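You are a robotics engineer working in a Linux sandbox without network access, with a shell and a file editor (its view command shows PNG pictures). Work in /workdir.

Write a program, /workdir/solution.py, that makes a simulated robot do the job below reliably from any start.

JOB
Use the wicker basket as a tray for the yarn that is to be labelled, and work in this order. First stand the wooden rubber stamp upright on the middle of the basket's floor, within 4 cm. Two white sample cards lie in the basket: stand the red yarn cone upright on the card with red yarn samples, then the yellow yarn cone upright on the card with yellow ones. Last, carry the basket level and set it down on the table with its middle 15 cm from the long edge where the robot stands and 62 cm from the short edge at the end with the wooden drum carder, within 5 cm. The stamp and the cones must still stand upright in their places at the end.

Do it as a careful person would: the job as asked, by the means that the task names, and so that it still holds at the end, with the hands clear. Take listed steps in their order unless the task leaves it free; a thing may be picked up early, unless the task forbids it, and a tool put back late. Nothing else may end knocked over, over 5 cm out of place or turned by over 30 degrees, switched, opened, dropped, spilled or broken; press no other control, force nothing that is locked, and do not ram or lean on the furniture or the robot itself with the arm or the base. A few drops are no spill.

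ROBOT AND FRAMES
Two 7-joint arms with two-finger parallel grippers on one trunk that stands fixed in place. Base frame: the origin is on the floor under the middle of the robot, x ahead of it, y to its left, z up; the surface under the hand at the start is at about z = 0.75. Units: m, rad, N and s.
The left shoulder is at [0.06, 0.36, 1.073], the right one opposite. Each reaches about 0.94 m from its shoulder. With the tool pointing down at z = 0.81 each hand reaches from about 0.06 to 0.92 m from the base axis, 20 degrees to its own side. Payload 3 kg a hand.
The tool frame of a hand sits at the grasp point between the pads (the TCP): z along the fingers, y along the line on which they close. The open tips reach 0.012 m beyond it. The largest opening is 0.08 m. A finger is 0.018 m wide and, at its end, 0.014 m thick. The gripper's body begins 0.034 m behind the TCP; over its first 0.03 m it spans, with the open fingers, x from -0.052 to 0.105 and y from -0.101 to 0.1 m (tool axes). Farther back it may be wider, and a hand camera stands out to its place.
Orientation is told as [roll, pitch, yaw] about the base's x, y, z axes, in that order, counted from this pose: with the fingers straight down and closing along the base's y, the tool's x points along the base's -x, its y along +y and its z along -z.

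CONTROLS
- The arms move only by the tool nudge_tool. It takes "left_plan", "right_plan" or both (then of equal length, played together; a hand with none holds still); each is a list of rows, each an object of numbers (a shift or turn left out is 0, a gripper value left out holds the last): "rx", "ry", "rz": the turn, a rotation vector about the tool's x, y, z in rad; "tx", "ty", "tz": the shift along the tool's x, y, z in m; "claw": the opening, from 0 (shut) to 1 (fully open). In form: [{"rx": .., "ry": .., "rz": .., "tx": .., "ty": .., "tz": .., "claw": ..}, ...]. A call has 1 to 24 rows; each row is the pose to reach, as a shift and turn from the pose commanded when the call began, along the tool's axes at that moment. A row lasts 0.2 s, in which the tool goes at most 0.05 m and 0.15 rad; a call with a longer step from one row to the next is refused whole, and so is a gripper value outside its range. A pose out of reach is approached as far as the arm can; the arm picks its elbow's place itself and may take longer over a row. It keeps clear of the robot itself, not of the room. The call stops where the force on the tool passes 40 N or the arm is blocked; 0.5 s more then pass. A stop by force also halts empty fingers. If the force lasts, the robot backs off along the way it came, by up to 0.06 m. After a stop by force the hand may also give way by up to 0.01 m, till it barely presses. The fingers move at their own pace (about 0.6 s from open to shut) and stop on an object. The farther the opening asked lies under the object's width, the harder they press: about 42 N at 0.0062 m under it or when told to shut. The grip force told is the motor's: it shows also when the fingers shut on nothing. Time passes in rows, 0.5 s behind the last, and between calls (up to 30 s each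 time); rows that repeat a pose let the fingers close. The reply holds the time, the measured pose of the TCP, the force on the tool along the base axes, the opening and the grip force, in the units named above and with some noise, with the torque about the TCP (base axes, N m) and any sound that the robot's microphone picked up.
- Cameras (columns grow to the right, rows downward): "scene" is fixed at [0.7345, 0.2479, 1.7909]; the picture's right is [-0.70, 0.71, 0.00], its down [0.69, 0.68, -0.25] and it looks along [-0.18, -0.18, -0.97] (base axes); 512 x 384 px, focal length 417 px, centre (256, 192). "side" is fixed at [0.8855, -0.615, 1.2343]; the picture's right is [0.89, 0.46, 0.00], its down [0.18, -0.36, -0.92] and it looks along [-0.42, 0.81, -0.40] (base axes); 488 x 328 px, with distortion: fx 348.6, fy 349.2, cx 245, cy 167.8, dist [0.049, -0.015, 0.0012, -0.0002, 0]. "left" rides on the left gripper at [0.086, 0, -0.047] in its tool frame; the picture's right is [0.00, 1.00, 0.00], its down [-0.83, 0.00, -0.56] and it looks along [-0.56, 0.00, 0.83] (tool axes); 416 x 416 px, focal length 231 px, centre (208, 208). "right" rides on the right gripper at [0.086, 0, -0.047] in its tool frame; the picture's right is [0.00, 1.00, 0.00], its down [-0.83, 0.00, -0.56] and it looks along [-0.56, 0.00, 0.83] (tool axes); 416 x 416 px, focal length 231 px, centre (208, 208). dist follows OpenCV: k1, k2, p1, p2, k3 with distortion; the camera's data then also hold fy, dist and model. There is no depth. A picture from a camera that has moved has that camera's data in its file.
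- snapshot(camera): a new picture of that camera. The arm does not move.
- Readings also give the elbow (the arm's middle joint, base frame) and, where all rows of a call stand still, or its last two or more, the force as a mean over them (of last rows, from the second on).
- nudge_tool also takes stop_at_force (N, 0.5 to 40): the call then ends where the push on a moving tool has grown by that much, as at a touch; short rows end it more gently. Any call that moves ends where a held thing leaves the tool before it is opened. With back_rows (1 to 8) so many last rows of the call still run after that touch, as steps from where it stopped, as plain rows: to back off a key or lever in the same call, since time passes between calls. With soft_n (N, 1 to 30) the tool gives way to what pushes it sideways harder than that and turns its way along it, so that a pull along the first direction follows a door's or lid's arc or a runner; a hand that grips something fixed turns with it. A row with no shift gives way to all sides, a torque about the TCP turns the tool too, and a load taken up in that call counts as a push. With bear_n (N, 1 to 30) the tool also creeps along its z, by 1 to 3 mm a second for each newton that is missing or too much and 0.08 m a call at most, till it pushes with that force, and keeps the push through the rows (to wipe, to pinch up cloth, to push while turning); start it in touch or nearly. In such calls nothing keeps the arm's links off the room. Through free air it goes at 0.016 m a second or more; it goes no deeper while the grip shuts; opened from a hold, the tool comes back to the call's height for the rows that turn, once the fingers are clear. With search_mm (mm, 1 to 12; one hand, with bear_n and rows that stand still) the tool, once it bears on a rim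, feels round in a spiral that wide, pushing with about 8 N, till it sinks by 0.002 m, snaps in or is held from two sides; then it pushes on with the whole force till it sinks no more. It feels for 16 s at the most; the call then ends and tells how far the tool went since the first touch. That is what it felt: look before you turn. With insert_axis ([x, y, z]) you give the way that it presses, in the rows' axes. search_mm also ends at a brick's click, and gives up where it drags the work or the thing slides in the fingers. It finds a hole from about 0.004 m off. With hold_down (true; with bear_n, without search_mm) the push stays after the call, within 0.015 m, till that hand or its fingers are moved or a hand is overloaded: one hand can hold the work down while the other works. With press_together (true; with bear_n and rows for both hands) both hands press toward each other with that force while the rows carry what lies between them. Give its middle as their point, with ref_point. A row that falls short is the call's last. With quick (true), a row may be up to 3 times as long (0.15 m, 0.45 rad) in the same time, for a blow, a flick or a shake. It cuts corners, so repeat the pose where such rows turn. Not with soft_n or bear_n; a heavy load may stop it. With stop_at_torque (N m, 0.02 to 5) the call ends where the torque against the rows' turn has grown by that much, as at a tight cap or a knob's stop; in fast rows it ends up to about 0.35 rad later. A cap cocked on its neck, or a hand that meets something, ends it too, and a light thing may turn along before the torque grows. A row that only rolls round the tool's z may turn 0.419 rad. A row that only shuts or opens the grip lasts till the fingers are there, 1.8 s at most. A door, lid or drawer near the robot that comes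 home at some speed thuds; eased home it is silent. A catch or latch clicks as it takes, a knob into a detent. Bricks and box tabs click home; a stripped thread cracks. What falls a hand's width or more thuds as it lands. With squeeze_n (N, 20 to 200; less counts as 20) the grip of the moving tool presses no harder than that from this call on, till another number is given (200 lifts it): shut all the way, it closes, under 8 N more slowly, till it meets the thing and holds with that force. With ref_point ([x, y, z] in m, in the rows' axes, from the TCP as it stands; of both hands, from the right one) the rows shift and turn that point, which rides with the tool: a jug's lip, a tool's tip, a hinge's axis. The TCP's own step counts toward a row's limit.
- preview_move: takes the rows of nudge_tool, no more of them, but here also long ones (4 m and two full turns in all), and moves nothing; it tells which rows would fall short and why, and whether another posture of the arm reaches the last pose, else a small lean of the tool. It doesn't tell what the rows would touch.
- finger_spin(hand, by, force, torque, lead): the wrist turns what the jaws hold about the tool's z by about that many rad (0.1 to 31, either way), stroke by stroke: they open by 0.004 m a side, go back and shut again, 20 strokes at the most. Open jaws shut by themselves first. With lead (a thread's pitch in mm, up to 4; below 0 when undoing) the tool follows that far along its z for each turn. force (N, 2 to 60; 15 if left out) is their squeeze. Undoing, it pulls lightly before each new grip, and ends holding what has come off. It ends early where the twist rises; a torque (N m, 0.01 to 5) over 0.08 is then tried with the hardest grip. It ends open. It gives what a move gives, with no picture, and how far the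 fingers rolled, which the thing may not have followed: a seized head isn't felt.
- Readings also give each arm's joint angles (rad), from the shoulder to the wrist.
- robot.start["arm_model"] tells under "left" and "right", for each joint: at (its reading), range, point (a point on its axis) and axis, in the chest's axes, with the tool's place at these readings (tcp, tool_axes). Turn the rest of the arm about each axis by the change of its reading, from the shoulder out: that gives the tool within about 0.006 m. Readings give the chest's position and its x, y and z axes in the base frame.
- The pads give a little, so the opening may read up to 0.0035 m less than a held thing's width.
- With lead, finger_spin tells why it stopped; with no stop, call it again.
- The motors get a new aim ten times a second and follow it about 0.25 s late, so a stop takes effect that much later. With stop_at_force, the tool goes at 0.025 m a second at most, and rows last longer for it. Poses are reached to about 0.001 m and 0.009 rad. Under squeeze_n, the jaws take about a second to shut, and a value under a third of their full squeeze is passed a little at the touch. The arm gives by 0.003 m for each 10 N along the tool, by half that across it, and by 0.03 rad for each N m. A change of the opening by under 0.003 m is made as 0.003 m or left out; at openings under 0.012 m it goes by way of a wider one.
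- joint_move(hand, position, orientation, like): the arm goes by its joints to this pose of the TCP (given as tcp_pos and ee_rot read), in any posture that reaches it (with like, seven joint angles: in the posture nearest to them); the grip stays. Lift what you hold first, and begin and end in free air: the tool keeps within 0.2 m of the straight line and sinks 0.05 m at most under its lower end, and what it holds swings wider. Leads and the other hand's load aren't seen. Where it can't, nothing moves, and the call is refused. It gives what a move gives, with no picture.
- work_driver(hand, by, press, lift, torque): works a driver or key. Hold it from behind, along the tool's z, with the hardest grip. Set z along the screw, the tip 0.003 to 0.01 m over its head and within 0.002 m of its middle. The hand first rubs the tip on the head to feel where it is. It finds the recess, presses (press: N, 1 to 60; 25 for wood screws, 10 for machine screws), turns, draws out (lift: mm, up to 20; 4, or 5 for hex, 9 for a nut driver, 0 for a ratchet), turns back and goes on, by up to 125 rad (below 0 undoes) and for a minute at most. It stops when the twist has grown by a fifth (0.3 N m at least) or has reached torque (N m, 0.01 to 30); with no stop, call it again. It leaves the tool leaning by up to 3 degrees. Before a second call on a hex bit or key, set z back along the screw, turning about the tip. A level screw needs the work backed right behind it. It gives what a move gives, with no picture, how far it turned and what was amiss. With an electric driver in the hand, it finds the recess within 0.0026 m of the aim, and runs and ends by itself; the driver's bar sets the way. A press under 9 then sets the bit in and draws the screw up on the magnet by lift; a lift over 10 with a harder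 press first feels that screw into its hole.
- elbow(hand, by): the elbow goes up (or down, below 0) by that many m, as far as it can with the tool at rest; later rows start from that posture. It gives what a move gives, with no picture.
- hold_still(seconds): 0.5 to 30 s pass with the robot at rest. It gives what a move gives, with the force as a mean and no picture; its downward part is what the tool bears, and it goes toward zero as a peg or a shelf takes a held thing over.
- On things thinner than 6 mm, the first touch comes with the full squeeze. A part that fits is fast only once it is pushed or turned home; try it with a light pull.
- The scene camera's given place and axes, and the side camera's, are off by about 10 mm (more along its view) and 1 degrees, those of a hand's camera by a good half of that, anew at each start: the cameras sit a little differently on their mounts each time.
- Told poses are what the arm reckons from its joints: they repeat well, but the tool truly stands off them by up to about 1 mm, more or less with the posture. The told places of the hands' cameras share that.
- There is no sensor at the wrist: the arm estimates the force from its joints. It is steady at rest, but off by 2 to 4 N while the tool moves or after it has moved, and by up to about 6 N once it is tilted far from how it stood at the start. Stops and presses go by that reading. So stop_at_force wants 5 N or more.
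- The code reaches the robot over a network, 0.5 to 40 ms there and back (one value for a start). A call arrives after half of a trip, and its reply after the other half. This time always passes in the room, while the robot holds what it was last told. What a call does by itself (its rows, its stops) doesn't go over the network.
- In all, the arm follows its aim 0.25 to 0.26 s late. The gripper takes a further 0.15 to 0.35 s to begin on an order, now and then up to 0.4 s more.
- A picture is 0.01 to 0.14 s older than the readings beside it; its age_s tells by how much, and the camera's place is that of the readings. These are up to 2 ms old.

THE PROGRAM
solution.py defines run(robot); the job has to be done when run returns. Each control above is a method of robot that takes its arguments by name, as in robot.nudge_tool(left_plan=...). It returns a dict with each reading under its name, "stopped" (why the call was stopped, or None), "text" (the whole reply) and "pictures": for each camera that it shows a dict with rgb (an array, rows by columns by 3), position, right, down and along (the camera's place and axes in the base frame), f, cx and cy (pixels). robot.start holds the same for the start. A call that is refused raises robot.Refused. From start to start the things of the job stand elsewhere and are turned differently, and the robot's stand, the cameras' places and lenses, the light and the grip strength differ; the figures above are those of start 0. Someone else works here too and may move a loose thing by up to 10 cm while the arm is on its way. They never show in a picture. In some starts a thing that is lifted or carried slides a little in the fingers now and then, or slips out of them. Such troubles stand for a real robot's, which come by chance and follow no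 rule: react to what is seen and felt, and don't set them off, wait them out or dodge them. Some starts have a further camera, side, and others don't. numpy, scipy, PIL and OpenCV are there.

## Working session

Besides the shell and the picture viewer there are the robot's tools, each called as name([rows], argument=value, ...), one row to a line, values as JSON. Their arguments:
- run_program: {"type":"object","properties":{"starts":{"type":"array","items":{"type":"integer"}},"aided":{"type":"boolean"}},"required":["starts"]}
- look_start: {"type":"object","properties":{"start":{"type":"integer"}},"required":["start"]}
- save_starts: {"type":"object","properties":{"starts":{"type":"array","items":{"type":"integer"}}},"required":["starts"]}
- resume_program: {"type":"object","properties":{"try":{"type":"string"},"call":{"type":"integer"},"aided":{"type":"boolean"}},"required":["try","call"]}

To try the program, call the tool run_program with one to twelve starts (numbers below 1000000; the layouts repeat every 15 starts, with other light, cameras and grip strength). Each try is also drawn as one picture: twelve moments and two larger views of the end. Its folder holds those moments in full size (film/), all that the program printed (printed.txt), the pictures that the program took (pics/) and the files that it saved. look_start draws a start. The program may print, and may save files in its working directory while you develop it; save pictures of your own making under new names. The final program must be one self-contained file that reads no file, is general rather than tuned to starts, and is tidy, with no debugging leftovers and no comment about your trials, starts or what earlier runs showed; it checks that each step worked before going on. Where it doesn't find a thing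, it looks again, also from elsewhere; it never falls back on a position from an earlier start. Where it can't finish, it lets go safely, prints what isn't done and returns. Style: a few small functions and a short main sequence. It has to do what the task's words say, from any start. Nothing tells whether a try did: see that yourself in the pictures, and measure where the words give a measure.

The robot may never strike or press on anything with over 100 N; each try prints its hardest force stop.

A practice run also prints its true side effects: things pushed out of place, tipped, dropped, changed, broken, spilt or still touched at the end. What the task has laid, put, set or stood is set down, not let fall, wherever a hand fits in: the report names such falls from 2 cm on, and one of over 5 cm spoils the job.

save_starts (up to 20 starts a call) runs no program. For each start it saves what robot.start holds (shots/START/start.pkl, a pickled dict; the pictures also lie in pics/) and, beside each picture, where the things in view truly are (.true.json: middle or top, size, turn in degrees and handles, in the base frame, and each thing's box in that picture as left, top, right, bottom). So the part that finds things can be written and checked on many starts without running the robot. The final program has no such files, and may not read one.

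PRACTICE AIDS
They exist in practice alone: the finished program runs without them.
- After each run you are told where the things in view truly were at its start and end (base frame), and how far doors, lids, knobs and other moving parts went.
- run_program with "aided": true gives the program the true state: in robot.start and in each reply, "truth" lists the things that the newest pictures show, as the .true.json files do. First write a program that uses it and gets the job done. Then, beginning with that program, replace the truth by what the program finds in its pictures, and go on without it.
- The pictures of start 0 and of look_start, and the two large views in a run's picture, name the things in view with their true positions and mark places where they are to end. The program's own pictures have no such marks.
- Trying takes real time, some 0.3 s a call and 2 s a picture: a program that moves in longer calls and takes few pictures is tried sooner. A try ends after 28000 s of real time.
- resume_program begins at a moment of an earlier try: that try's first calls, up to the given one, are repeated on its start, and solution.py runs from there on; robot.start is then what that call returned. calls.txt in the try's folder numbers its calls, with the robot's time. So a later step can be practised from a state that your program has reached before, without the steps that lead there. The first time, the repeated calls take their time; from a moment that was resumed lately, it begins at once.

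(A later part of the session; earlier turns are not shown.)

```bash
cd /workdir && ls && cat build.py && cat t_cards.py && cat src/a_head.py src/b_see.py
```

```text
D.pkl
aided1.py
aided2.py
aided3.py
base1.py
build.py
cache
chk.py
closes.pkl
data.py
e1.py
e10.py
e2.py
e3.py
e4.py
e5.py
e6.py
e7.py
e8.py
e9.py
err.py
err2.py
exp.py
film.py
final_v1.py
final_v2.py
find.py
lib.py
lib0.py
lying_test.py
moved.py
mv2.py
pics
rect.py
runs
see.py
shots
show.py
solution.py
src
src_v1
src_v2
start0
t_age.py
t_cal.py
t_card.py
t_cards.py
t_close.py
t_cor.py
t_fing.py
t_hm.py
t_lev.py
t_lev2.py
t_list.py
t_mont.py
t_pl.py
t_plan.py
t_r.py
t_rel.py
t_sc.py
t_sc2.py
t_sc3.py
t_sc4.py
t_sc5.py
t_see.py
t_see2.py
t_see3.py
t_stereo.py
t_v.py
tr.py
v
import glob,sys
s=''.join(open(f).read() for f in sorted(glob.glob('src/[a-d]_*.py')))
if 'dev' in sys.argv: s+=open('src/z_dev.py').read()
else: s=''.join(l for l in s.splitlines(True) if 'DBG' not in l)
open('solution.py','w').write(s); compile(s,'solution.py','exec'); print(len(s.splitlines()),'lines')
"""Card finder on the logged survey pictures (slanted, with things in the basket) and card looks."""
import pickle,sys,glob,numpy as np,warnings
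DBG=[]
exec(''.join(open(f).read() for f in sorted(glob.glob('src/[a-d]_*.py'))))
NAMES={STAMP:'rubber stamp',RED:'red yarn cone',YELLOW:'yellow yarn cone'}
for d in sorted(sum([glob.glob('runs/'+a+'*') for a in sys.argv[1:]],[])):
    log=pickle.load(open(d+'/log.pkl','rb')); T={}; out=[]; first=True
    for i,(tag,r) in enumerate(log):
        for t in r.get('truth',[]): T[t['name']]=t
        if tag!='snap': continue
        (h,p),=r['pictures'].items(); tb=T['wicker basket']; b=np.r_[tb['centre'][:2],wrap(2*np.radians(tb['yaw']-90))/2]
        if np.linalg.norm(np.array(r[h+'_tcp_pos'])-[*b[:2],0.99])>0.012: continue
        things={n:np.r_[T[t]['centre'][:2],ground(b,np.array(T[t]['centre'][:2])),0,0] for n,t in NAMES.items()}
        DBG.clear(); c=find_cards(as_view(p,np.zeros(3)),Scene(None,b,things)); tr=[to_basket(b,np.array(T[n+' yarn sample card']['centre'][:2])) for n in('yellow','red')]
        if first and c: out.append('hue %.2f %.2f %s'%(c[0][0],c[1][0],'ok' if c[0][1][1]*tr[0][1]>0 else 'WRONG'))
        first=False
        out.append('[%s c%.2f]'%(' '.join('%.0f'%(1000*min(np.linalg.norm(m-t) for t in tr)) for _,m in c),min(x[1] for x in DBG if x[0]=='cover')))
    print(d[5:],*out)
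"""Load the wicker basket with the stamp and the two yarn cones, then carry it to its place.

The hand cameras find everything: pictures from a few nearby places give a height map, to
which the known shapes are fitted. Each round looks at the table, does the first step that
is still open and leaves it to the next look to confirm it.

A hand pose is [x, y, z, yaw, lean, roll]; a thing's pose is [x, y, z, yaw, tilt] of its
foot; the basket's pose is [x, y, yaw], with yaw 0 when its long side lies along y.
"""
from collections import namedtuple
from itertools import product, takewhile

import cv2
import numpy as np
from scipy.ndimage import maximum_filter1d
from scipy.sparse.csgraph import dijkstra
from scipy.spatial.transform import Rotation

TABLE, FLOOR, RIM = 0.75, 0.758, 0.88       # heights: table top, basket floor, basket rim
HALF_RIM = np.array([0.118, 0.173])         # from the basket's middle to its rim's centre line
WALL_WIDTHS = (0.007, 0.022)                # openings that tell a sound grip on its wall
HALF_CARD = np.array([0.064, 0.038])
FROM_CORNER = np.array([0.15, 0.62])        # the basket's goal, from the corner by the carder

Kind = namedtuple("Kind", [
    "outline",      # (height, radius) pairs
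    "least",        # the lowest score that counts as a match with the height map
    "overshoot",    # how much too far off a slanting look places it
    "grip",         # height of the TCP over its foot
    "widths",       # the openings that tell a sound grip
    "leans",        # those of the hand, in degrees, at which the grip holds well
    "press",        # how far the hand bears down while it lets go
    "slack"])       # how far from its place it may stand
CONE = Kind(np.array([(0, .029), (.02, .036), (.128, .02), (.131, .013), (.15, .012)]),
            least=0.18, overshoot=0, grip=0.122, widths=(0.032, 0.058), leans=range(-70, 71, 10),
            press=0.004, slack=0.02)
KNOB = Kind(np.array([(0, .035), (.024, .035), (.025, .01), (.048, .009), (.06, .015), (.078, .011)]),
            least=0.3, overshoot=0.002, grip=0.0445, widths=(0.009, 0.026), leans=[0],
            press=0.01, slack=0.03)
STAMP, RED, YELLOW = "stamp", "red cone", "yellow cone"
KINDS = {STAMP: KNOB, RED: CONE, YELLOW: CONE}      # in the order of the job
LYING = np.radians(98)                              # tilt of a cone that lies on its side

SIDES = {"left": 1, "right": -1}
CELL, MAP_CORNER, MAP_SIZE = 0.003, np.array([0.3, -0.8]), (240, 540)       # of the height map

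# Where the hands look over the table from: x, the left hand's y, the right hand's y.
LOOKOUTS = [(0.63, 0.3, -0.17), (0.66, 0.45, 0.0), (0.66, 0.15, -0.35), (0.58, 0.35, -0.1)]

HOVER = 0.96                                # an empty hand clears everything at this height
LIFT = 0.04                                 # the basket is carried this far over the table
REACH = 0.714                               # from shoulder to wrist
RELAY_COST = 1.0                            # of setting a thing down on the way
ROUNDS = 25                                 # of looking and acting, at the most

View = namedtuple("View", "matrix eye rgb")
Scene = namedtuple("Scene", "corner basket things")


class Missed(Exception):
    """The hands didn't get hold of a thing; they are empty, and a new look may help."""


class Stuck(Exception):
    """The job can't be taken any further."""


# ---------------------------------------------------------------- geometry

def wrap(angle):
    return (angle + np.pi) % (2 * np.pi) - np.pi


def turn(yaw, tilt=0.0):
    return Rotation.from_euler("ZY", [yaw, tilt]).as_matrix()


def grid(*axes):
    return np.stack(np.meshgrid(*axes, indexing="ij"), axis=-1)


def span(low, high, step):
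    return np.linspace(low, high, int(np.ceil((high - low) / step - 1e-6)) + 1)


def at_height(xy, z):
    return np.concatenate([xy, np.full(xy.shape[:-1] + (1,), z)], axis=-1)


def from_basket(basket, xy):
    return basket[:2] + xy @ turn(basket[2])[:2, :2].T


def to_basket(basket, xy):
    return (xy - basket[:2]) @ turn(basket[2])[:2, :2]


def outside_rim(basket, xy):
    """Signed distance from the centre line of the rim, a rectangle with round corners."""
    over = np.abs(to_basket(basket, xy)) - HALF_RIM + 0.02
    return np.linalg.norm(np.maximum(over, 0), axis=-1) + np.minimum(over.max(axis=-1), 0) - 0.02


def ground(basket, xy):
    return FLOOR if outside_rim(basket, xy) < 0 else TABLE


def outside_thing(kind, pose, points):
    """Signed distance of points from a thing, roughly."""
    local = (points - pose[:3]) @ turn(*pose[3:])
    z, radius = local[..., 2], np.linalg.norm(local[..., :2], axis=-1)
    return np.max([radius - np.interp(z, *kind.outline.T), z - kind.outline[-1, 0], -z], axis=0)


def solid(kind, step):
    """Points that fill a thing standing at the origin."""
    across = span(-0.036, 0.036, step)
    points = grid(across, across, span(0, kind.outline[-1, 0], step)).reshape(-1, 3)
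    return points[outside_thing(kind, np.zeros(5), points) <= 0]


# ---------------------------------------------------------------- seeing

def mount_offset(pictures):
    """How far a hand camera sits off its told place, from where it sees the open fingertips."""
    inner, end = np.array([0.04, 0.0456, 0.1021]), np.array([0.04, 0.0307, 0.0920])
    brightest = np.max([p["rgb"].max(axis=2) for p in pictures], axis=0)
    dark = cv2.morphologyEx(np.uint8(brightest[245:350] < 130), cv2.MORPH_OPEN, np.ones((7, 7)))
    tips = []
    for first, inner_side in ((70, 1), (246, 0)):
        blobs = cv2.connectedComponentsWithStats(dark[:, first:first + 100])[2][1:]
        if not len(blobs):
            return np.zeros(3)
        u, v, width = blobs[blobs[:, 4].argmax(), :3]
        tips.append((first + u + inner_side * width, 245 + v))
    f, (u, v) = pictures[0]["f"], np.mean(tips, axis=0) - [pictures[0]["cx"], pictures[0]["cy"]]
    depth = 2 * inner[0] * f / (tips[1][0] - tips[0][0])
    along = inner[2] - depth
    offset = np.array([-u / f * depth, end[1] - v / f * (end[2] - along), along])
    return offset if np.abs(offset).max() < 0.025 else np.zeros(3)


def as_view(picture, offset):
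    f, axes = picture["f"], np.array([picture[k] for k in ("right", "down", "along")])
    lens = np.array([[f, 0, picture["cx"] - 0.5], [0, f, picture["cy"] - 0.5], [0, 0, 1]])
    eye = picture["position"] + offset @ axes
    return View(lens @ np.c_[axes, -axes @ eye], eye, picture["rgb"])


def log_colours(view, points):
    """Logarithm of the RGB that a view shows at these points; nan outside the picture."""
    image = points @ view.matrix[:, :3].T + view.matrix[:, 3]
    pixels = np.atleast_3d(image[..., :2] / image[..., 2:]).reshape(len(points), -1, 2)
    rgb = cv2.remap(np.log(np.float32(view.rgb) + 8), np.float32(pixels), None,
                    cv2.INTER_LINEAR, borderValue=(np.nan,) * 3)
    return rgb.reshape(points.shape)


def point_cloud(views):
    """The last view's pixels at the level where the other views agree, scaled to fit the table."""
    def blur(image, sigma=1.8):
        return cv2.GaussianBlur(image, (0, 0), sigma)

    def onto(view, z):
        return np.c_[view.matrix[:, :2], view.matrix[:, 2:] @ [z, 1]]

    greys = [np.log(np.float32(view.rgb) + 12).mean(axis=2) for view in views]
    *others, own = [blur(grey, 0.7) - blur(grey, 2.5) for grey in greys]
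    levels, energy, match = TABLE + span(-0.021, 0.189, 0.003), blur(own * own) + 1e-4, []
    for z in levels:
        warped = [cv2.warpPerspective(other, onto(views[-1], z) @ np.linalg.inv(onto(view, z)),
                                      own.shape[::-1]) for other, view in zip(others, views)]
        alike = [2 * blur(w * own) / (blur(w * w) + energy) for w in warped]
        match.append((sum(alike) - np.min(alike, axis=0)) / (len(alike) - 1))
    level = np.uint8(np.argmax(match, axis=0))
    smooth = cv2.blur(np.float32(cv2.absdiff(cv2.medianBlur(level, 7), level) < 3), (5, 5))
    v, u = np.nonzero((np.max(match, axis=0) > 0.55) & (smooth > 0.7) & (level < len(levels) - 1))
    eye, rays = views[-1].eye, np.c_[u, v, np.ones(len(u))] @ np.linalg.inv(views[-1].matrix[:, :3]).T
    z = levels[level[v, u]]
    scale = (eye[2] - TABLE) / (eye[2] - np.percentile(np.r_[TABLE, z[z < TABLE + 0.025]], 40))
    points = eye + rays * (scale * (z - eye[2]) / rays[:, 2])[:, None]
    return points[rays[:, 2] < -0.4]


def cells(xy):
    index = np.clip(np.rint((xy - MAP_CORNER) / CELL).astype(int), 0, np.array(MAP_SIZE) - 1)
    return index[..., 0], index[..., 1]


def height_map(points):
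    """[x, y, z] of the highest point in each cell of the table; z is nan where there is none."""
    top = at_height(MAP_CORNER + CELL * grid(*map(np.arange, MAP_SIZE)), np.nan)
    np.fmax.at(top[..., 2], cells(points[:, :2]), points[:, 2])
    top[[0, -1], :, 2] = top[:, [0, -1], 2] = np.nan
    return top


def fit(top, surface, spots, yaws):
    """Score and [x, y, yaw] of the place where a shape's upper surface matches the map best."""
    weights = (surface[:, 2] - TABLE) ** 3

    def scores(spots, yaw):
        turned = surface @ turn(yaw).T
        gap = np.abs(top[..., 2][cells(spots[:, None] + turned[:, :2])] - turned[:, 2])
        return np.nan_to_num(np.exp(-(gap / 0.015) ** 2) - 0.5 * (gap > 0.03)) @ weights / weights.sum()

    if not len(spots):
        return 0.0, None
    coarse = np.array([scores(spots, yaw) for yaw in yaws])
    k, n = np.unravel_index(coarse.argmax(), coarse.shape)
    spots = spots[n] + grid(*[span(-0.012, 0.012, 0.002)] * 2).reshape(-1, 2)
    yaws = yaws[k] + span(-1, 1, 0.2) * np.ptp(yaws[:2])
    fine = np.array([scores(spots, yaw) for yaw in yaws])
    share = np.exp((fine - fine.max()) / 0.04)
    return fine.max(), np.r_[share.sum(axis=0) @ spots, share.sum(axis=1) @ yaws] / share.sum()


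def find_basket(top, least):
    """The pose at which the rim matches the map best, or None if it scores under `least`."""
    xy = grid(span(-0.13, 0.13, 0.007), span(-0.19, 0.19, 0.007))
    rim = at_height(xy[np.abs(outside_rim(np.zeros(3), xy)) < 0.008], RIM)
    spots = top[::4, ::4, :2].reshape(-1, 2)
    high = np.float32(np.abs(top[..., 2] - RIM) < 0.012)
    around = cv2.blur(high, (135, 135))[::4, ::4].ravel()
    score, basket = fit(top, rim[::3], spots[around > 0.7 * around.max()], span(-0.8, 0.8, 0.06))
    DBG.append(('basket',round(score,2)))
    return basket if score > least else None


def find_shape(top, basket, kind, tilt):
    """The best-matching pose of a shape with this tilt, or None."""
    points = solid(kind, 0.004) @ turn(0, tilt).T
    points = points[np.argsort(-points[:, 2])]
    surface = points[np.unique(np.rint(points[:, :2] / 0.004), axis=0, return_index=True)[1]]
    peak = surface[surface[:, 2] > points[0, 2] - 0.003].mean(axis=0) * [1, 1, 0]
    lift = -points[-1, 2]
    surface = surface - peak + [0, 0, TABLE + lift + 0.003]
    spots = top[::2, ::2][np.abs(top[::2, ::2, 2] - surface[:, 2].max()) < 0.015, :2]
    score, place = fit(top, surface, spots, span(-np.pi, np.pi, 0.25) if tilt else np.zeros(1))
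    DBG.append((('cone' if kind is CONE else 'knob')+('L' if tilt else ''),round(score,2)))
    if score < kind.least:
        return None
    xy = place[:2] - (turn(place[2]) @ peak)[:2]
    return np.r_[xy, ground(basket, xy) + lift, place[2], tilt]


def redness(tints):
    """Near 1 for red and near 0 for yellow, from samples of log(R / G) and log(G / B)."""
    red, yellow = np.nansum(tints, axis=0)
    return red / (red + yellow + 1e-9)


def yarn_redness(views, pose):
    yarn = solid(CONE, 0.005)
    yarn = yarn[(yarn[:, 2] > 0.07) & (yarn[:, 2] < 0.12)] * [0.8, 0.8, 1]
    nearest = min(views, key=lambda view: np.linalg.norm(view.eye - pose[:3]))
    return redness(-np.diff(log_colours(nearest, yarn @ turn(*pose[3:]).T + pose[:3])))


def wipe_basket(top, basket):
    top[np.abs(outside_rim(basket, top[..., :2]) + 0.004) < 0.022, 2] = np.nan


def wipe_thing(top, kind, pose):
    top[outside_thing(kind, pose, top) < 0.015, 2] = np.nan


def find_things(top, views, basket):
    """The poses of all three things by name, or None. What is found is wiped off the map."""
    wipe_basket(top, basket)
    cones = []
    for tilt in (0, 0, LYING, LYING):
        pose = find_shape(top, basket, CONE, tilt) if len(cones) < 2 else None
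        if pose is not None:
            cones.append(pose)
            wipe_thing(top, CONE, pose)
    stamp = find_shape(top, basket, KNOB, 0)
    if stamp is None or len(cones) < 2:
        return None
    yellow, red = sorted(cones, key=lambda pose: yarn_redness(views, pose))
    DBG.append(('hue',round(yarn_redness(views,yellow),2),round(yarn_redness(views,red),2)))
    return {STAMP: stamp, RED: red, YELLOW: yellow}


def find_cards(view, scene):
    """Redness and middle, in the basket's frame, of the card at each end; the less red one first."""
    xy = grid(span(-0.11, 0.11, 0.002), span(-0.16, 0.16, 0.002))
    floor = at_height(from_basket(scene.basket, xy), FLOOR)
    rgb = log_colours(view, floor)
    for share in span(0.03, 0.6, 0.03):         # hidden floor counts neither as card nor as wicker
        rgb[room(scene, floor + share * (view.eye - floor)) < 0.005] = np.nan
    seen, white = np.isfinite(rgb[..., 0]), np.zeros(xy.shape[:2])
    if seen.mean() < 0.2:
        return []
    blueness = cv2.normalize(rgb[seen] @ [-1, 0, 1], None, 0, 255, cv2.NORM_MINMAX, cv2.CV_8U)
    white[seen] = cv2.threshold(blueness, 0, 2, cv2.THRESH_OTSU)[1].ravel() - 1.0
    cover = cv2.blur(white, tuple(np.int32(HALF_CARD[::-1] / 0.001)), borderType=cv2.BORDER_CONSTANT)
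    cards = []
    for half in (xy[..., 1] < 0, xy[..., 1] > 0):
        DBG.append(('cover',round(cover[half].max(),2)))
        if cover[half].max() < 0.15:
            return []
        middle = xy[half & (cover >= cover[half].max() - 0.01)].mean(axis=0)
        card = rgb[seen & (np.abs(xy - middle) < HALF_CARD - 0.007).all(axis=-1)]
        tint = -np.diff(card - np.median(card, axis=0), axis=1)
        samples = tint[tint.sum(axis=1) >= np.percentile(tint.sum(axis=1), 90)]
        cards.append((redness(samples), middle))
    DBG.append(('cards',np.round([c[0] for c in cards],2)))
    return sorted(cards, key=lambda card: card[0])


def find_corner(view):
    """[x, y] of the table's near right corner, where reddish wood meets the floor, or None."""
    xs, ys = span(0.35, 0.8, 0.004), span(-1.15, -0.5, 0.004)
    rgb = log_colours(view, at_height(grid(xs, ys), TABLE))
    wood = rgb[..., 0] - rgb[..., 1]

    def edge(band, places):
        line = np.ma.median(np.ma.masked_invalid(band), axis=1).filled(np.nan)
        rise = np.nan_to_num(np.convolve(line, [1, 1, 1, 0, -1, -1, -1], "valid") / 3)
        return places[3 + rise.argmax()], rise.max()

    x, step_x = edge(wood[:, ys > -0.72], xs)
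    y, step_y = edge(wood[(xs > x + 0.02) & (xs < x + 0.15)].T, ys)
    DBG.append(('corner',round(step_x,2),round(step_y,2)))
    return np.array([x, y]) if min(step_x, step_y) > 0.12 else None
```

```bash
cd /workdir && cat src/c_plan.py src/d_act.py src/z_dev.py
```

```text
# ---------------------------------------------------------------- planning

def box(*sides):
    return grid(*[span(low, high, 0.016) for low, high in sides]).reshape(-1, 3)


HAND = np.vstack([box((-.032, .032), (-.103, .103), (-.12, -.034)),      # in the tool's axes
                  box((-.054, .106), (-.02, .02), (-.075, -.032)),
                  box((-.009, .009), (.04, .055), (-.034, .012)),
                  box((-.009, .009), (-.055, -.04), (-.034, .012))])


def tool_axes(pose):
    return Rotation.from_euler("ZYX", pose[3:] * [1, -1, 1]).as_matrix() * [-1, 1, -1]


def with_z(pose, z):
    return np.r_[pose[:2], z, pose[3:]]


def hover(pose):
    return with_z(pose, HOVER - (HAND @ tool_axes(pose)[2]).min())


def shoulder(hand):
    return np.array([0.06, 0.36 * SIDES[hand], 1.073])


def wrist(hand, pose):
    along = tool_axes(pose)[:, 2]
    flange = pose[:3] - 0.207 * along
    outward = np.cross(np.cross(along, flange - shoulder(hand)), along)
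    return flange - 0.088 * outward / np.linalg.norm(outward)


def reach(hand, *poses):
    return max(np.linalg.norm(wrist(hand, pose) - shoulder(hand)) for pose in poses)


def room(scene, points):
    """Distance of each point from the nearest of the basket's walls and the things."""
    z, side = points[..., 2], outside_rim(scene.basket, points[..., :2])
    wall = np.max([side - 0.008, -side - np.interp(z, [FLOOR, RIM], [0.028, 0.008]), z - RIM], axis=0)
    return np.min([wall] + [outside_thing(KINDS[name], pose, points)
                            for name, pose in scene.things.items()], axis=0)


def rated_pose(scene, hand, point, yaw, lean):
    """The hand's pose with a cost for its strain and tightness; infinite where it won't do."""
    radial = np.arctan2(*(point - shoulder(hand))[1::-1])
    twist = wrap((yaw - radial) * SIDES[hand] + 0.8) - 0.8
    pose = np.r_[point, radial + twist * SIDES[hand], lean, 0]
    far = reach(hand, pose, with_z(pose, point[2] + 0.15))
    if far > REACH or not -3.32 < twist < 1.75:
        return np.inf, pose
    body, joint = point + HAND @ tool_axes(pose).T, wrist(hand, pose)
    arm = np.array([point - 0.17 * tool_axes(pose)[:, 2], joint, 0.8 * joint + 0.2 * shoulder(hand)])
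    gap = min(room(scene, body).min(), room(scene, arm).min() - 0.06, body[:, 2].min() - TABLE + 0.005)
    stretched, cramped = max(0, far - 0.69), max(0, 0.55 - far) * max(0, lean - 0.7)
    cost = 0.1 * abs(twist) + 0.75 * abs(lean) + 40 * max(0, 0.025 - gap) + 30 * stretched + 20 * cramped
    return (cost if gap > 0.008 else np.inf), pose


def grip_point(kind, pose):
    return pose[:3] + kind.grip * turn(*pose[3:])[:, 2]


def grips(scene, kind, pose):
    """All rated grips on a thing, by hand and by the lean that they have once it is upright."""
    point, (yaw, tilt) = grip_point(kind, pose), pose[3:]
    found = {}
    for hand, lean in product(SIDES, np.radians(kind.leans)):
        turns = ([(yaw, lean - tilt), (yaw + np.pi, lean + tilt)] if tilt else
                 [(scene.basket[2] + angle, lean) for angle in np.radians(range(0, 360, 10))])
        rated = [rated_pose(scene, hand, point, *t) for t in turns if abs(t[1]) < 1.25]
        found[hand, lean] = [grip for grip in rated if grip[0] < np.inf]
    return found


def best_leg(picks, places):
    """Cost, hand, pick and place of the cheapest move that stays within reach on the way."""
    legs = [(cost_a + cost_b + 0.12 * abs(a[3] - b[3]), key[0], a, b)
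            for key in picks for (cost_a, a), (cost_b, b) in product(picks[key], places[key])]
    for cost, hand, a, b in sorted(legs, key=lambda leg: leg[0]):
        if reach(hand, *np.linspace(a, b, 7) + [0, 0, 0.16, 0, 0, 0]) < REACH:
            return cost, hand, a, b
    return (np.inf,)


def plan_move(scene, kind, pose, target):
    """Hand, pick and place: to the target, or else to a free spot on the table on the way."""
    picks, places = grips(scene, kind, pose), grips(scene, kind, np.r_[target, FLOOR, 0, 0])
    legs = [(np.inf,) if pose[4] else best_leg(picks, places)]
    spots = grid(scene.corner[0] + span(0.065, 0.185, 0.04), span(-0.3, 0.15, 0.025)).reshape(-1, 2)
    free = (room(scene, at_height(spots, TABLE + 0.02)) > 0.06) & (outside_rim(scene.basket, spots) > 0)
    for xy in spots[free] if legs[0][0] > RELAY_COST + 0.5 else []:
        stops = grips(scene, kind, np.r_[xy, TABLE, 0, 0])
        cost, *leg = best_leg(picks, stops)
        legs.append((cost + best_leg(stops, places)[0] + RELAY_COST, *leg))
    return min(legs, key=lambda leg: leg[0])[1:]


def floor_plan(scene, start, end):
    """Corners of a short way that keeps over the table and, where it can, off other things."""
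    xy = MAP_CORNER + CELL * grid(*map(np.arange, MAP_SIZE))
    behind = xy[..., 0] - scene.corner[0]
    risk = (np.clip((0.05 - room(scene, at_height(xy, FLOOR + 0.02))) / 0.04, 0, 1)
            + 3 * np.clip((0.07 - behind) / 0.05, 0, 1) * (outside_rim(scene.basket, xy) > 0)
            + (xy[..., 0] > max(scene.corner[0] + 0.26, start[0] + 0.02, end[0] + 0.07)))
    low, high = np.minimum(start, end) - 0.09, np.maximum(start, end) + 0.09
    nodes = np.vstack([start, end, grid(*map(span, low, high, (0.015, 0.04))).reshape(-1, 2)])
    steps = nodes[None] - nodes[:, None]
    mean_risk = np.mean([risk[cells(nodes[:, None] + t * steps)] for t in np.linspace(0, 1, 30)], axis=0)
    costs = np.linalg.norm(steps, axis=-1) * (1 + 6 * mean_risk) + 0.02
    onward, way = dijkstra(costs, indices=1, return_predecessors=True)[1], [0]
    while way[-1] != 1:
        way.append(onward[way[-1]])
    return nodes[way]


def along(corners, start, end):
    """Evenly spaced poses from `start` to `end` by way of these corners."""
    marks = np.r_[0, np.cumsum(np.linalg.norm(np.diff(corners, axis=0), axis=1) + 1e-6)]
    steps = np.linspace(0, marks[-1], int(marks[-1] / 0.04) + 3)
    way = np.linspace(start, end, len(steps))
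    way[:, :2] = np.transpose([np.interp(steps, marks, column) for column in corners.T])
    return way


def carry_way(scene, hand, load, start, end):
    """Hand poses from over `start` to over `end`, no higher than hand and load need to be."""
    way = along(floor_plan(scene, start[:2], end[:2]), start, end)
    if reach(hand, *way + [0, 0, 0.16, 0, 0, 0]) > REACH:
        way = along(np.array([start[:2], end[:2]]), start, end)
    for pose in way:
        body = np.vstack([HAND, load]) @ tool_axes(pose).T
        pose[2] = FLOOR + 0.05 - body[:, 2].min()
        while room(scene, pose[:3] + body - [0, 0, 0.015]).min() < 0.015:
            pose[2] += 0.005
    need = maximum_filter1d(way[:, 2], 3)
    way[:, 2] = np.minimum(np.maximum.accumulate(need), np.maximum.accumulate(need[::-1])[::-1])
    return way


def rim_grips(basket, end):
    """Poses of both hands on the short sides, in line with the middle and within reach."""
    def grip(hand, place, shift, lean):
        xy = from_basket(place, SIDES[hand] * np.array([shift, HALF_RIM[1]]))
        return np.r_[xy, RIM - 0.021 + 0.025 * lean, place[2], lean, -0.38 * SIDES[hand]]

    def cost(choice):
        shift, *leans = choice
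        far = max(reach(hand, grip(hand, place, shift, lean) + [0, 0, 0.05, 0, 0, 0])
                  for hand, lean in zip(SIDES, leans) for place in (basket, end))
        return abs(shift) + np.sum(np.square(leans)) + 20 * max(0, far - 0.695)

    shift, *leans = min(product(span(-0.06, 0.06, 0.02), *[span(0, 0.5, 0.1)] * 2), key=cost)
    return {hand: grip(hand, basket, shift, lean) for hand, lean in zip(SIDES, leans)}


# ---------------------------------------------------------------- the robot

class Arms:
    """Moves the hands through poses in the base frame and looks through their cameras."""

    def __init__(self, robot):
        self.robot, self.state = robot, robot.start
        self.yaws, self.offsets = dict.fromkeys(SIDES, 0.0), {}

    def pose(self, hand):
        roll, pitch, yaw = self.state[hand + "_ee_rot"]
        yaw = self.yaws[hand] + wrap(yaw - self.yaws[hand])
        return np.r_[self.state[hand + "_tcp_pos"], yaw, -pitch, roll]

    def holds(self, hand, widths):
        return widths[0] < self.state[hand + "_opening"] < widths[1]

    def lost(self):
        return "left the tool" in (self.state["stopped"] or "")

    def move(self, ways, step=0.045, claw=None, **options):
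        """Play each hand's pose, or list of poses, together. True if they arrived."""
        def row(start, pose):
            axes = tool_axes(start)
            spin = Rotation.from_matrix(axes.T @ tool_axes(pose)).as_rotvec()
            values = np.r_[(pose - start)[:3] @ axes, spin].tolist()
            grip = {} if claw is None else {"claw": claw}
            return dict(zip(("tx", "ty", "tz", "rx", "ry", "rz"), values), **grip)

        todo = list(np.stack([np.atleast_2d(way) for way in ways.values()], axis=1))
        while todo:
            poses = [np.array([self.pose(hand) for hand in ways])]
            while todo and len(poses) <= 20:
                gap = todo[0] - poses[-1]
                count = np.ceil(max(np.linalg.norm(gap[:, :3], axis=1).max() / step,
                                    np.abs(gap[:, 3:]).sum(axis=1).max() / 0.14, 1))
                poses.append(poses[-1] + gap / count)
                if count == 1:
                    todo.pop(0)
            plans = {hand + "_plan": [row(poses[0][i], pose[i]) for pose in poses[1:]]
                     for i, hand in enumerate(ways)}
            try:
                self.state = self.robot.nudge_tool(**plans, **options)
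            except self.robot.Refused:
                return False
            self.yaws.update(zip(ways, (poses[0] + poses[-1])[:, 3] / 2))
            miss = np.abs(poses[-1] - [self.pose(hand) for hand in ways])
            if self.state["stopped"] or (miss > [0.015] * 3 + [0.1] * 3).any():
                return False
        return True

    def grip(self, hands, claw, **options):
        self.move({hand: self.pose(hand) for hand in hands}, claw=claw, **options)

    def rise(self, hands, step=0.045):
        poses = {hand: self.pose(hand) for hand in hands}
        self.move({h: with_z(p, max(p[2], hover(p)[2])) for h, p in poses.items()}, step)

    def pictures(self, poses):
        """Each hand's picture, taken once it has come to rest at its pose."""
        self.move({hand: [pose] * 4 for hand, pose in poses.items()}, claw=1)
        return {hand: self.robot.snapshot(camera=hand)["pictures"][hand] for hand in poses}

    def view(self, hand, pose):
        return as_view(self.pictures({hand: pose})[hand], self.offsets.get(hand, np.zeros(3)))

    def scan(self, poses, spread):
        """The points seen from five places around each hand's pose, and the middle views."""
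        shots = [self.pictures({hand: pose + [x, y, 0, 0, 0, 0] for hand, pose in poses.items()})
                 for x, y in spread * np.array([(1, 0), (0, 1), (-1, 0), (0, -1), (0, 0)])]
        for hand in poses.keys() - self.offsets.keys():
            self.offsets[hand] = mount_offset([shot[hand] for shot in shots])
        views = [[as_view(shot[hand], self.offsets[hand]) for shot in shots] for hand in poses]
        return np.vstack([point_cloud(v) for v in views]), [v[-1] for v in views]


# ---------------------------------------------------------------- the steps

def park(arms, hands):
    arms.move({hand: np.array([0.45, 0.58 * SIDES[hand], 1.15, 0, 0, 0]) for hand in hands})


def look_for_corner(arms):
    """The corner of the table between the robot's edge and the drum carder's end, on its right."""
    for x, y in [(0.55, -0.65), (0.48, -0.78), (0.62, -0.72)]:
        corner = find_corner(arms.view("right", np.array([x, y, 1.15, 0, -0.2, 0])))
        if corner is not None:
            return corner
    raise Stuck("the corner of the table wasn't found")


def survey(arms, corner, first=0):
    """Where the basket and the three things are; adds looks from other places until all are seen."""
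    arms.rise(SIDES)
    scans = []
    for x, *ys in np.roll(LOOKOUTS, -first, axis=0):
        poses = {hand: np.array([x, y, 1.13, 0, -0.2, 0]) for hand, y in zip(SIDES, ys)}
        scans.append(arms.scan(poses, 0.04))
        top = height_map(np.vstack([points for points, _ in scans]))
        basket = find_basket(top, least=0.5)
        if basket is not None:
            strip = np.abs(top[..., 0] - corner[0] - 0.18) < 0.19
            top[~strip | (top[..., 1] < corner[1] + 0.25), 2] = np.nan
            things = find_things(top, [view for _, views in scans for view in views], basket)
            if things:
                return Scene(corner, basket, things)
    raise Stuck("the basket, both cones and the upright stamp weren't all to be seen")


def look_for_cards(arms, scene, known):
    """Where each cone's card lies in the basket's frame. Once `known`, a card is told by its end."""
    hand, basket = "left" if scene.basket[1] > 0 else "right", scene.basket
    park(arms, SIDES.keys() - {hand})
    for x, y, z in [(0, 0, 0.99), (-0.02, 0.03, 1.03), (0.02, -0.03, 0.98)]:
        cards = find_cards(arms.view(hand, np.r_[basket[:2] + [x, y], z, basket[2], 0, 0]), scene)
        if cards and known:
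            return {name: xy for name in known for _, xy in cards if xy[1] * known[name][1] > 0}
        if cards and cards[1][0] - cards[0][0] > 0.1:
            return {YELLOW: cards[0][1], RED: cards[1][1]}
    if known:
        return known
    raise Stuck("the two sample cards weren't told apart")


def let_go(arms, hands, claw, press=0.004):
    """Open the hands, bearing down a little so that nothing clings to a finger, and lift them clear."""
    ajar = min(claw, (max(arms.state[hand + "_opening"] for hand in hands) + 0.009) / 0.08)
    for opening, down in ((ajar, press), (claw, 0.001)):
        arms.move({hand: [arms.pose(hand) - [0, 0, down, 0, 0, 0]] * 4 for hand in hands}, claw=opening)
    arms.rise(hands, step=0.03)


def pick_up(arms, scene, hand, name, pose, pick):
    """Look at the thing from close by and take hold of it. Returns its pose as seen."""
    kind, lookout = KINDS[name], hover(np.r_[pick[:4], np.clip(pick[4], -0.55, 0.35), 0])
    top = height_map(arms.scan({hand: lookout}, 0.02)[0])
    wipe_basket(top, scene.basket)
    for other, place in scene.things.items():
        wipe_thing(top, KINDS[other], place)
    top[np.linalg.norm(top[..., :2] - pick[:2], axis=-1) > 0.06 + 0.05 * pose[4], 2] = np.nan
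    seen = find_shape(top, scene.basket, kind, pose[4])
    if seen is None:
        raise Missed(f"the {name} wasn't found from close by")
    seen[:3] -= kind.overshoot * turn(pick[3])[:, 0]
    aim = np.r_[grip_point(kind, seen), pick[3] + wrap(seen[3] - pose[3]), pick[4:]]
    if np.linalg.norm((aim - pick)[:3]) > 0.02 or abs(aim[3] - pick[3]) > 0.4:
        raise Missed(f"the {name} wasn't where it had been seen")
    if not (arms.move({hand: hover(aim)}) and arms.move({hand: aim}, stop_at_force=10)):
        raise Missed(f"the hand didn't get down to the {name}")
    arms.grip([hand], 0, squeeze_n=40)
    if not arms.holds(hand, kind.widths):
        let_go(arms, [hand], 1)
        raise Missed(f"the grip on the {name} wasn't sound")
    return seen


def carry_and_set_down(arms, scene, hand, load, spot):
    """True if the held thing has come to stand at this hand pose."""
    way = carry_way(scene, hand, load, arms.pose(hand), spot)
    if arms.move({hand: np.vstack([way, with_z(spot, spot[2] + 0.035)])}):
        arms.move({hand: with_z(spot, spot[2] - 0.012)}, step=0.003, stop_at_force=6)
    return not arms.lost() and np.linalg.norm((arms.pose(hand) - spot)[:3]) < 0.03


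def move_thing(arms, scene, name, target):
    """Take a thing to its target, or one stage nearer; put it back if the way is blocked.

    True if it was set down at the target.
    """
    kind, pose = KINDS[name], scene.things[name]
    scene = scene._replace(things={n: p for n, p in scene.things.items() if n != name})
    if room(scene, np.r_[target, FLOOR + 0.02]) < 0.024:
        raise Missed(f"the place of the {name} isn't free")
    for leans in (kind.leans, (-5, 5), (-10, 10), (-20, 20)):
        plan = plan_move(scene, kind._replace(leans=leans), pose, target)
        if plan:
            break
    else:
        raise Missed(f"no hand can take the {name} to its place")
    hand, pick, place = plan
    park(arms, SIDES.keys() - {hand})
    pose = pick_up(arms, scene, hand, name, pose, pick)
    pick = arms.pose(hand)
    load = (solid(kind, 0.008) @ turn(*pose[3:]).T + pose[:3] - pick[:3]) @ tool_axes(pick)
    arrived = carry_and_set_down(arms, scene, hand, load, place)
    if not (arrived or arms.lost() or carry_and_set_down(arms, scene, hand, load, pick) or arms.lost()):
        arms.move({hand: with_z(arms.pose(hand), pick[2] - 0.012)}, stop_at_force=6)
    if arms.lost():
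        print(f"The {name} slipped out of the fingers.")
    let_go(arms, [hand], 0.8, kind.press)
    return arrived and np.linalg.norm(place[:2] - target) < 0.01


def take_basket(arms, basket, end):
    """Look at the basket from close by and grip both short sides. Returns its pose as seen."""
    lookouts = {hand: np.r_[grip[:2] - [0.03, 0], 1.02, grip[3], 0, 0]
                for hand, grip in rim_grips(basket, end).items()}
    seen = find_basket(height_map(arms.scan(lookouts, 0.025)[0]), least=0.3)
    if seen is None or np.linalg.norm(seen[:2] - basket[:2]) > 0.03:
        raise Missed("the basket wasn't where it had been seen")
    grips = rim_grips(seen, end)
    ways = {hand: [hover(grip), with_z(grip, RIM + 0.05)] for hand, grip in grips.items()}
    if not (arms.move(ways, claw=0.5) and arms.move(grips, stop_at_force=10)):
        raise Missed("the hands didn't get down to the basket's rim")
    arms.grip(SIDES, 0, squeeze_n=200)
    if not all(arms.holds(hand, WALL_WIDTHS) for hand in SIDES):
        let_go(arms, SIDES, 0.5)
        raise Missed("the grip on the basket wasn't sound")
    return seen


def carried(pose, basket, place, z):
    """The pose, at height z, in which a hand on the basket holds it over this place."""
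    xy = from_basket(place, to_basket(basket, pose[:2]))
    return np.r_[xy, z, pose[3] + place[2] - basket[2], pose[4:]]


def carry_basket(arms, basket, goal):
    """Carry the basket just over the table in short stages; set it down at the goal, or if it slides."""
    end = np.r_[goal, 0]
    basket = take_basket(arms, basket, end)
    heights = {hand: arms.pose(hand)[2] for hand in SIDES}
    widths = {hand: arms.state[hand + "_opening"] + np.array([-0.0015, 0.008]) for hand in SIDES}
    squared = np.r_[end[0], 0.75 * basket[1] + 0.25 * end[1], 0]
    for place in np.vstack([np.linspace(basket, squared, 4), np.linspace(squared, end, 9)[1:]]):
        poses = {hand: carried(arms.pose(hand), basket, place, heights[hand] + LIFT) for hand in SIDES}
        if not (arms.move(poses, step=0.025) and all(arms.holds(hand, widths[hand]) for hand in SIDES)):
            print("The basket slid or was held up; it is set down for a new grip.")
            break
        basket = place
    for hands in (SIDES, ["left"], ["right"]):
        poses = {hand: with_z(arms.pose(hand), heights[hand] - 0.005) for hand in hands}
        arms.move(poses, stop_at_force=10)
    let_go(arms, SIDES, 0.5)


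def still_standing(scene, places, names):
    """The names up to the first thing that isn't seen upright in its place in the basket."""
    def stands(name):
        pose = scene.things[name]
        off = np.linalg.norm(to_basket(scene.basket, pose[:2]) - places[name])
        return off < KINDS[name].slack and not pose[4]

    return list(takewhile(stands, names))


def run(robot):
    """Look, do the first step that is still open, and look again, until no step is left."""
    arms, cards, placed, done, misses = Arms(robot), {}, [], [], 0
    try:
        corner = look_for_corner(arms)
        for _ in range(ROUNDS):
            scene = survey(arms, corner, first=misses)
            cards = look_for_cards(arms, scene, cards)
            places = {STAMP: np.zeros(2), **cards}
            done = still_standing(scene, places, placed)
            try:
                if len(done) < len(KINDS):
                    name = list(KINDS)[len(done)]
                    arrived = move_thing(arms, scene, name, from_basket(scene.basket, places[name]))
                    placed = done + [name] if arrived else done
                elif np.linalg.norm(corner + FROM_CORNER - scene.basket[:2]) > 0.025:
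                    carry_basket(arms, scene.basket, corner + FROM_CORNER)
                else:
                    print("Done: the loaded basket stands in its place.")
                    break
                misses = 0
            except Missed as why:
                misses += 1
                if misses > len(LOOKOUTS):
                    raise Stuck(why)
                print(f"Looking again: {why}.")
        else:
            raise Stuck("too many tries")
    except Stuck as why:
        todo = [f"the {name}" for name in KINDS if name not in done] + ["the basket"]
        print(f"Stopped: {why}. Not put in place: {', '.join(todo)}.")
    arms.rise(SIDES)
    park(arms, SIDES)


import pickle, sys, time
DBG=[]
_run=run
def _traced(name):
    f=globals()[name]
    def g(*a,**k):
        t=time.process_time()
        try: r=f(*a,**k)
        except (Missed,Stuck) as e:
            print('>>',name,'RAISED',e,DBG); DBG.clear(); raise
        if name in('survey',): show=(r.basket,r.things)
        elif name=='carry_way': show=(len(r),r[:,2].max())
        else: show=r
        print('>>',name,[x for x in a if isinstance(x,str)],show,' '.join(str(d).replace('np.float64','').replace('np.float32','') for d in DBG),'cpu %.1f'%(time.process_time()-t)); DBG.clear(); return r
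    globals()[name]=g
for _n in('survey','look_for_corner','look_for_cards','plan_move','pick_up','move_thing','carry_basket','carry_way','take_basket','mount_offset'): _traced(_n)
class _Spy:
    def __init__(s,robot): s.r=robot; s.start=robot.start; s.Refused=robot.Refused; s.log=[('start',robot.start)]; s.n=0
    def snapshot(s,camera):
        r=s.r.snapshot(camera=camera); s.log.append(('snap',r)); s.n+=1; return r
    def nudge_tool(s,**k):
        r=s.r.nudge_tool(**k); s.log.append(('move',r)); s.n+=1
        hs=[h for h in SIDES if h+'_plan' in k]
        if k[hs[0]+'_plan'][0].get('claw')!=1 or r['stopped']:
            print('   #%d %.1f rows %d'%(s.n,r['clock'],len(k[hs[0]+'_plan'])),{a:b for a,b in k.items() if 'plan' not in a} or '',[(h[0],r[h+'_tcp_pos'],r[h+'_contact_force'],r[h+'_opening']) for h in hs],(r['stopped'] or '')[:110],r.get('heard') or '')
        return r
    def __getattr__(s,n): return getattr(s.r,n)
def run(robot):
    spy=_Spy(robot); out=sys.stdout; sys.stdout=open('out.txt','w',buffering=1); np.set_printoptions(suppress=True,linewidth=250,precision=3)
    try: _run(spy)
    finally:
        sys.stdout=out; L=open('out.txt').read().splitlines(); print([l for l in L if l[:4] in('Done','Stop')],'| slips',sum('left the tool' in l for l in L),'| missed',sum('RAISED' in l and ('move_thing' in l or 'carry_basket' in l) for l in L),'| moves',sum('>> move_thing' in l for l in L),'carries',sum('>> carry_basket' in l for l in L))
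        pickle.dump(spy.log,open('log.pkl','wb'))
```

```bash
cd /workdir && python3 - <<'E'
s=open('t_cards.py').read()
s=s.replace("        if tag!='snap': continue\n","        if tag!='snap': last=r; continue\n").replace("np.array(r[h+'_tcp_pos'])","np.array(last[h+'_tcp_pos'])")
open('t_cards.py','w').write(s)
E
ls runs | tail -60; timeout 550 python3 t_cards.py 032_ 035_ 040_ 041_ 2>&1 | tail -60; cat chk.py
```

```text
039_start204
039_start210
039_start221
040_start224
040_start225
040_start226
040_start227
040_start228
040_start229
040_start230
040_start231
040_start232
040_start233
040_start234
040_start235
041_start236
041_start237
041_start238
041_start239
041_start240
041_start241
041_start242
041_start243
041_start244
041_start245
041_start246
041_start247
042_start212
042_start241
042_start244
043_start244
044_start244
045_start300
045_start301
045_start302
045_start303
045_start304
045_start305
045_start306
045_start307
045_start308
045_start309
045_start310
045_start311
046_start301
046_start309
046_start311
047_start312
047_start313
047_start314
047_start315
047_start316
047_start317
047_start318
047_start319
047_start320
047_start321
047_start322
047_start323
048_start320
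032_start200 hue 0.35 0.74 ok [9 8 c0.88]
032_start201 hue 0.38 0.78 ok [6 7 c0.92]
032_start202 hue 0.45 0.72 ok [6 4 c0.92]
032_start203 hue 0.42 0.70 ok [5 5 c0.90]
032_start204 hue 0.46 0.75 ok [5 4 c0.89]
032_start205 hue 0.32 0.70 ok [10 5 c0.84]
032_start206 hue 0.30 0.70 ok [6 7 c0.91]
032_start207 hue 0.34 0.74 ok [7 11 c0.94]
032_start208 hue 0.33 0.74 ok [15 18 c0.91]
032_start209 hue 0.43 0.66 ok [4 5 c0.90]
032_start210 hue 0.48 0.68 ok [4 3 c0.88]
032_start211 hue 0.44 0.66 ok [5 3 c0.82]
035_start212 hue 0.40 0.69 ok [2 6 c0.81]
035_start213 hue 0.37 0.79 ok [3 5 c0.92]
035_start214 hue 0.34 0.79 ok [6 8 c0.92]
035_start215 hue 0.32 0.70 ok [7 7 c0.89]
035_start216 hue 0.30 0.55 ok [8 6 c0.82]
035_start217 hue 0.39 0.65 ok [6 8 c0.80]
035_start218 hue 0.47 0.81 ok [8 8 c0.92]
035_start219 hue 0.39 0.66 ok [4 3 c0.86]
035_start220 hue 0.38 0.81 ok [9 14 c0.94]
035_start221 hue 0.27 0.70 ok [4 5 c0.92]
035_start222 hue 0.36 0.75 ok [8 6 c0.89]
035_start223 hue 0.28 0.84 ok [2 8 c0.89]
040_start224 hue 0.38 0.68 ok [3 1 c0.84]
040_start225 hue 0.38 0.51 ok [8 5 c0.85]
040_start226 hue 0.43 0.65 ok [5 6 c0.86]
040_start227 hue 0.36 0.57 ok [4 5 c0.83]
040_start228 hue 0.36 0.76 ok [5 1 c0.91]
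040_start229 hue 0.34 0.72 ok [7 12 c0.91]
040_start230 hue 0.40 0.80 ok [7 6 c0.90]
040_start231 hue 0.31 0.64 ok [4 4 c0.83]
040_start232 hue 0.41 0.67 ok [1 4 c0.93]
040_start233 hue 0.49 0.72 ok [3 5 c0.90]
040_start234 hue 0.42 0.70 ok [9 6 c0.77]
040_start235 hue 0.17 0.78 ok [3 3 c0.93]
041_start236 hue 0.21 0.78 ok [10 9 c0.92]
041_start237 hue 0.33 0.74 ok [7 6 c0.89]
041_start238 hue 0.41 0.74 ok [7 2 c0.90]
041_start239 hue 0.41 0.67 ok [2 4 c0.88]
041_start240 hue 0.38 0.61 ok [2 2 c0.80]
041_start241 hue 0.46 0.68 ok [17 15 c0.92]
041_start242 hue 0.44 0.72 ok [4 5 c0.88]
041_start243 hue 0.38 0.75 ok [11 11 c0.90]
041_start244 hue 0.33 0.71 ok [13 7 c0.89]
041_start245 hue 0.38 0.71 ok [5 5 c0.91]
041_start246 hue 0.44 0.80 ok [4 10 c0.93]
041_start247 hue 0.47 0.70 ok [3 4 c0.91]
"""Summarise dev runs from their logs."""
import pickle,sys,glob,numpy as np
for d in sorted(sum([glob.glob('runs/'+a+'*') for a in sys.argv[1:]],[])):
    log=pickle.load(open(d+'/log.pkl','rb')); T={}; tilt=0; lift=0; F=0
    for tag,r in log:
        for t in r.get('truth',[]):
            T[t['name']]=t
            if t['name']=='wicker basket': tilt=max(tilt,t['tilt']); lift=max(lift,t['centre'][2]-0.815)
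        for h in('left','right'):
            if h+'_contact_force' in r: F=max(F,np.linalg.norm(r[h+'_contact_force']))
    c=lambda n:np.array(T[n]['centre'][:2]); mm=lambda v:int(np.linalg.norm(v)*1000)
    goal=np.array(T['pine table front strip']['top'][:2])+[0.02,-0.33]
    L=open(d+'/out.txt').read()
    print(d[5:],'goal',mm(c('wicker basket')-goal),'stamp',mm(c('rubber stamp')-c('wicker basket')),'red',mm(c('red yarn cone')-c('red yarn sample card')),'yel',mm(c('yellow yarn cone')-c('yellow yarn sample card')),'tilts',[T[n]['tilt'] for n in('rubber stamp','red yarn cone','yellow yarn cone')],'btilt',tilt,'lift %.3f'%lift,'F %.0f'%F,'slips',L.count('left the tool'),'nopick',L.count("RAISED"),L.splitlines()[-1][:50])
```

```bash
cd /workdir && python3 build.py dev
```

```text
802 lines
```

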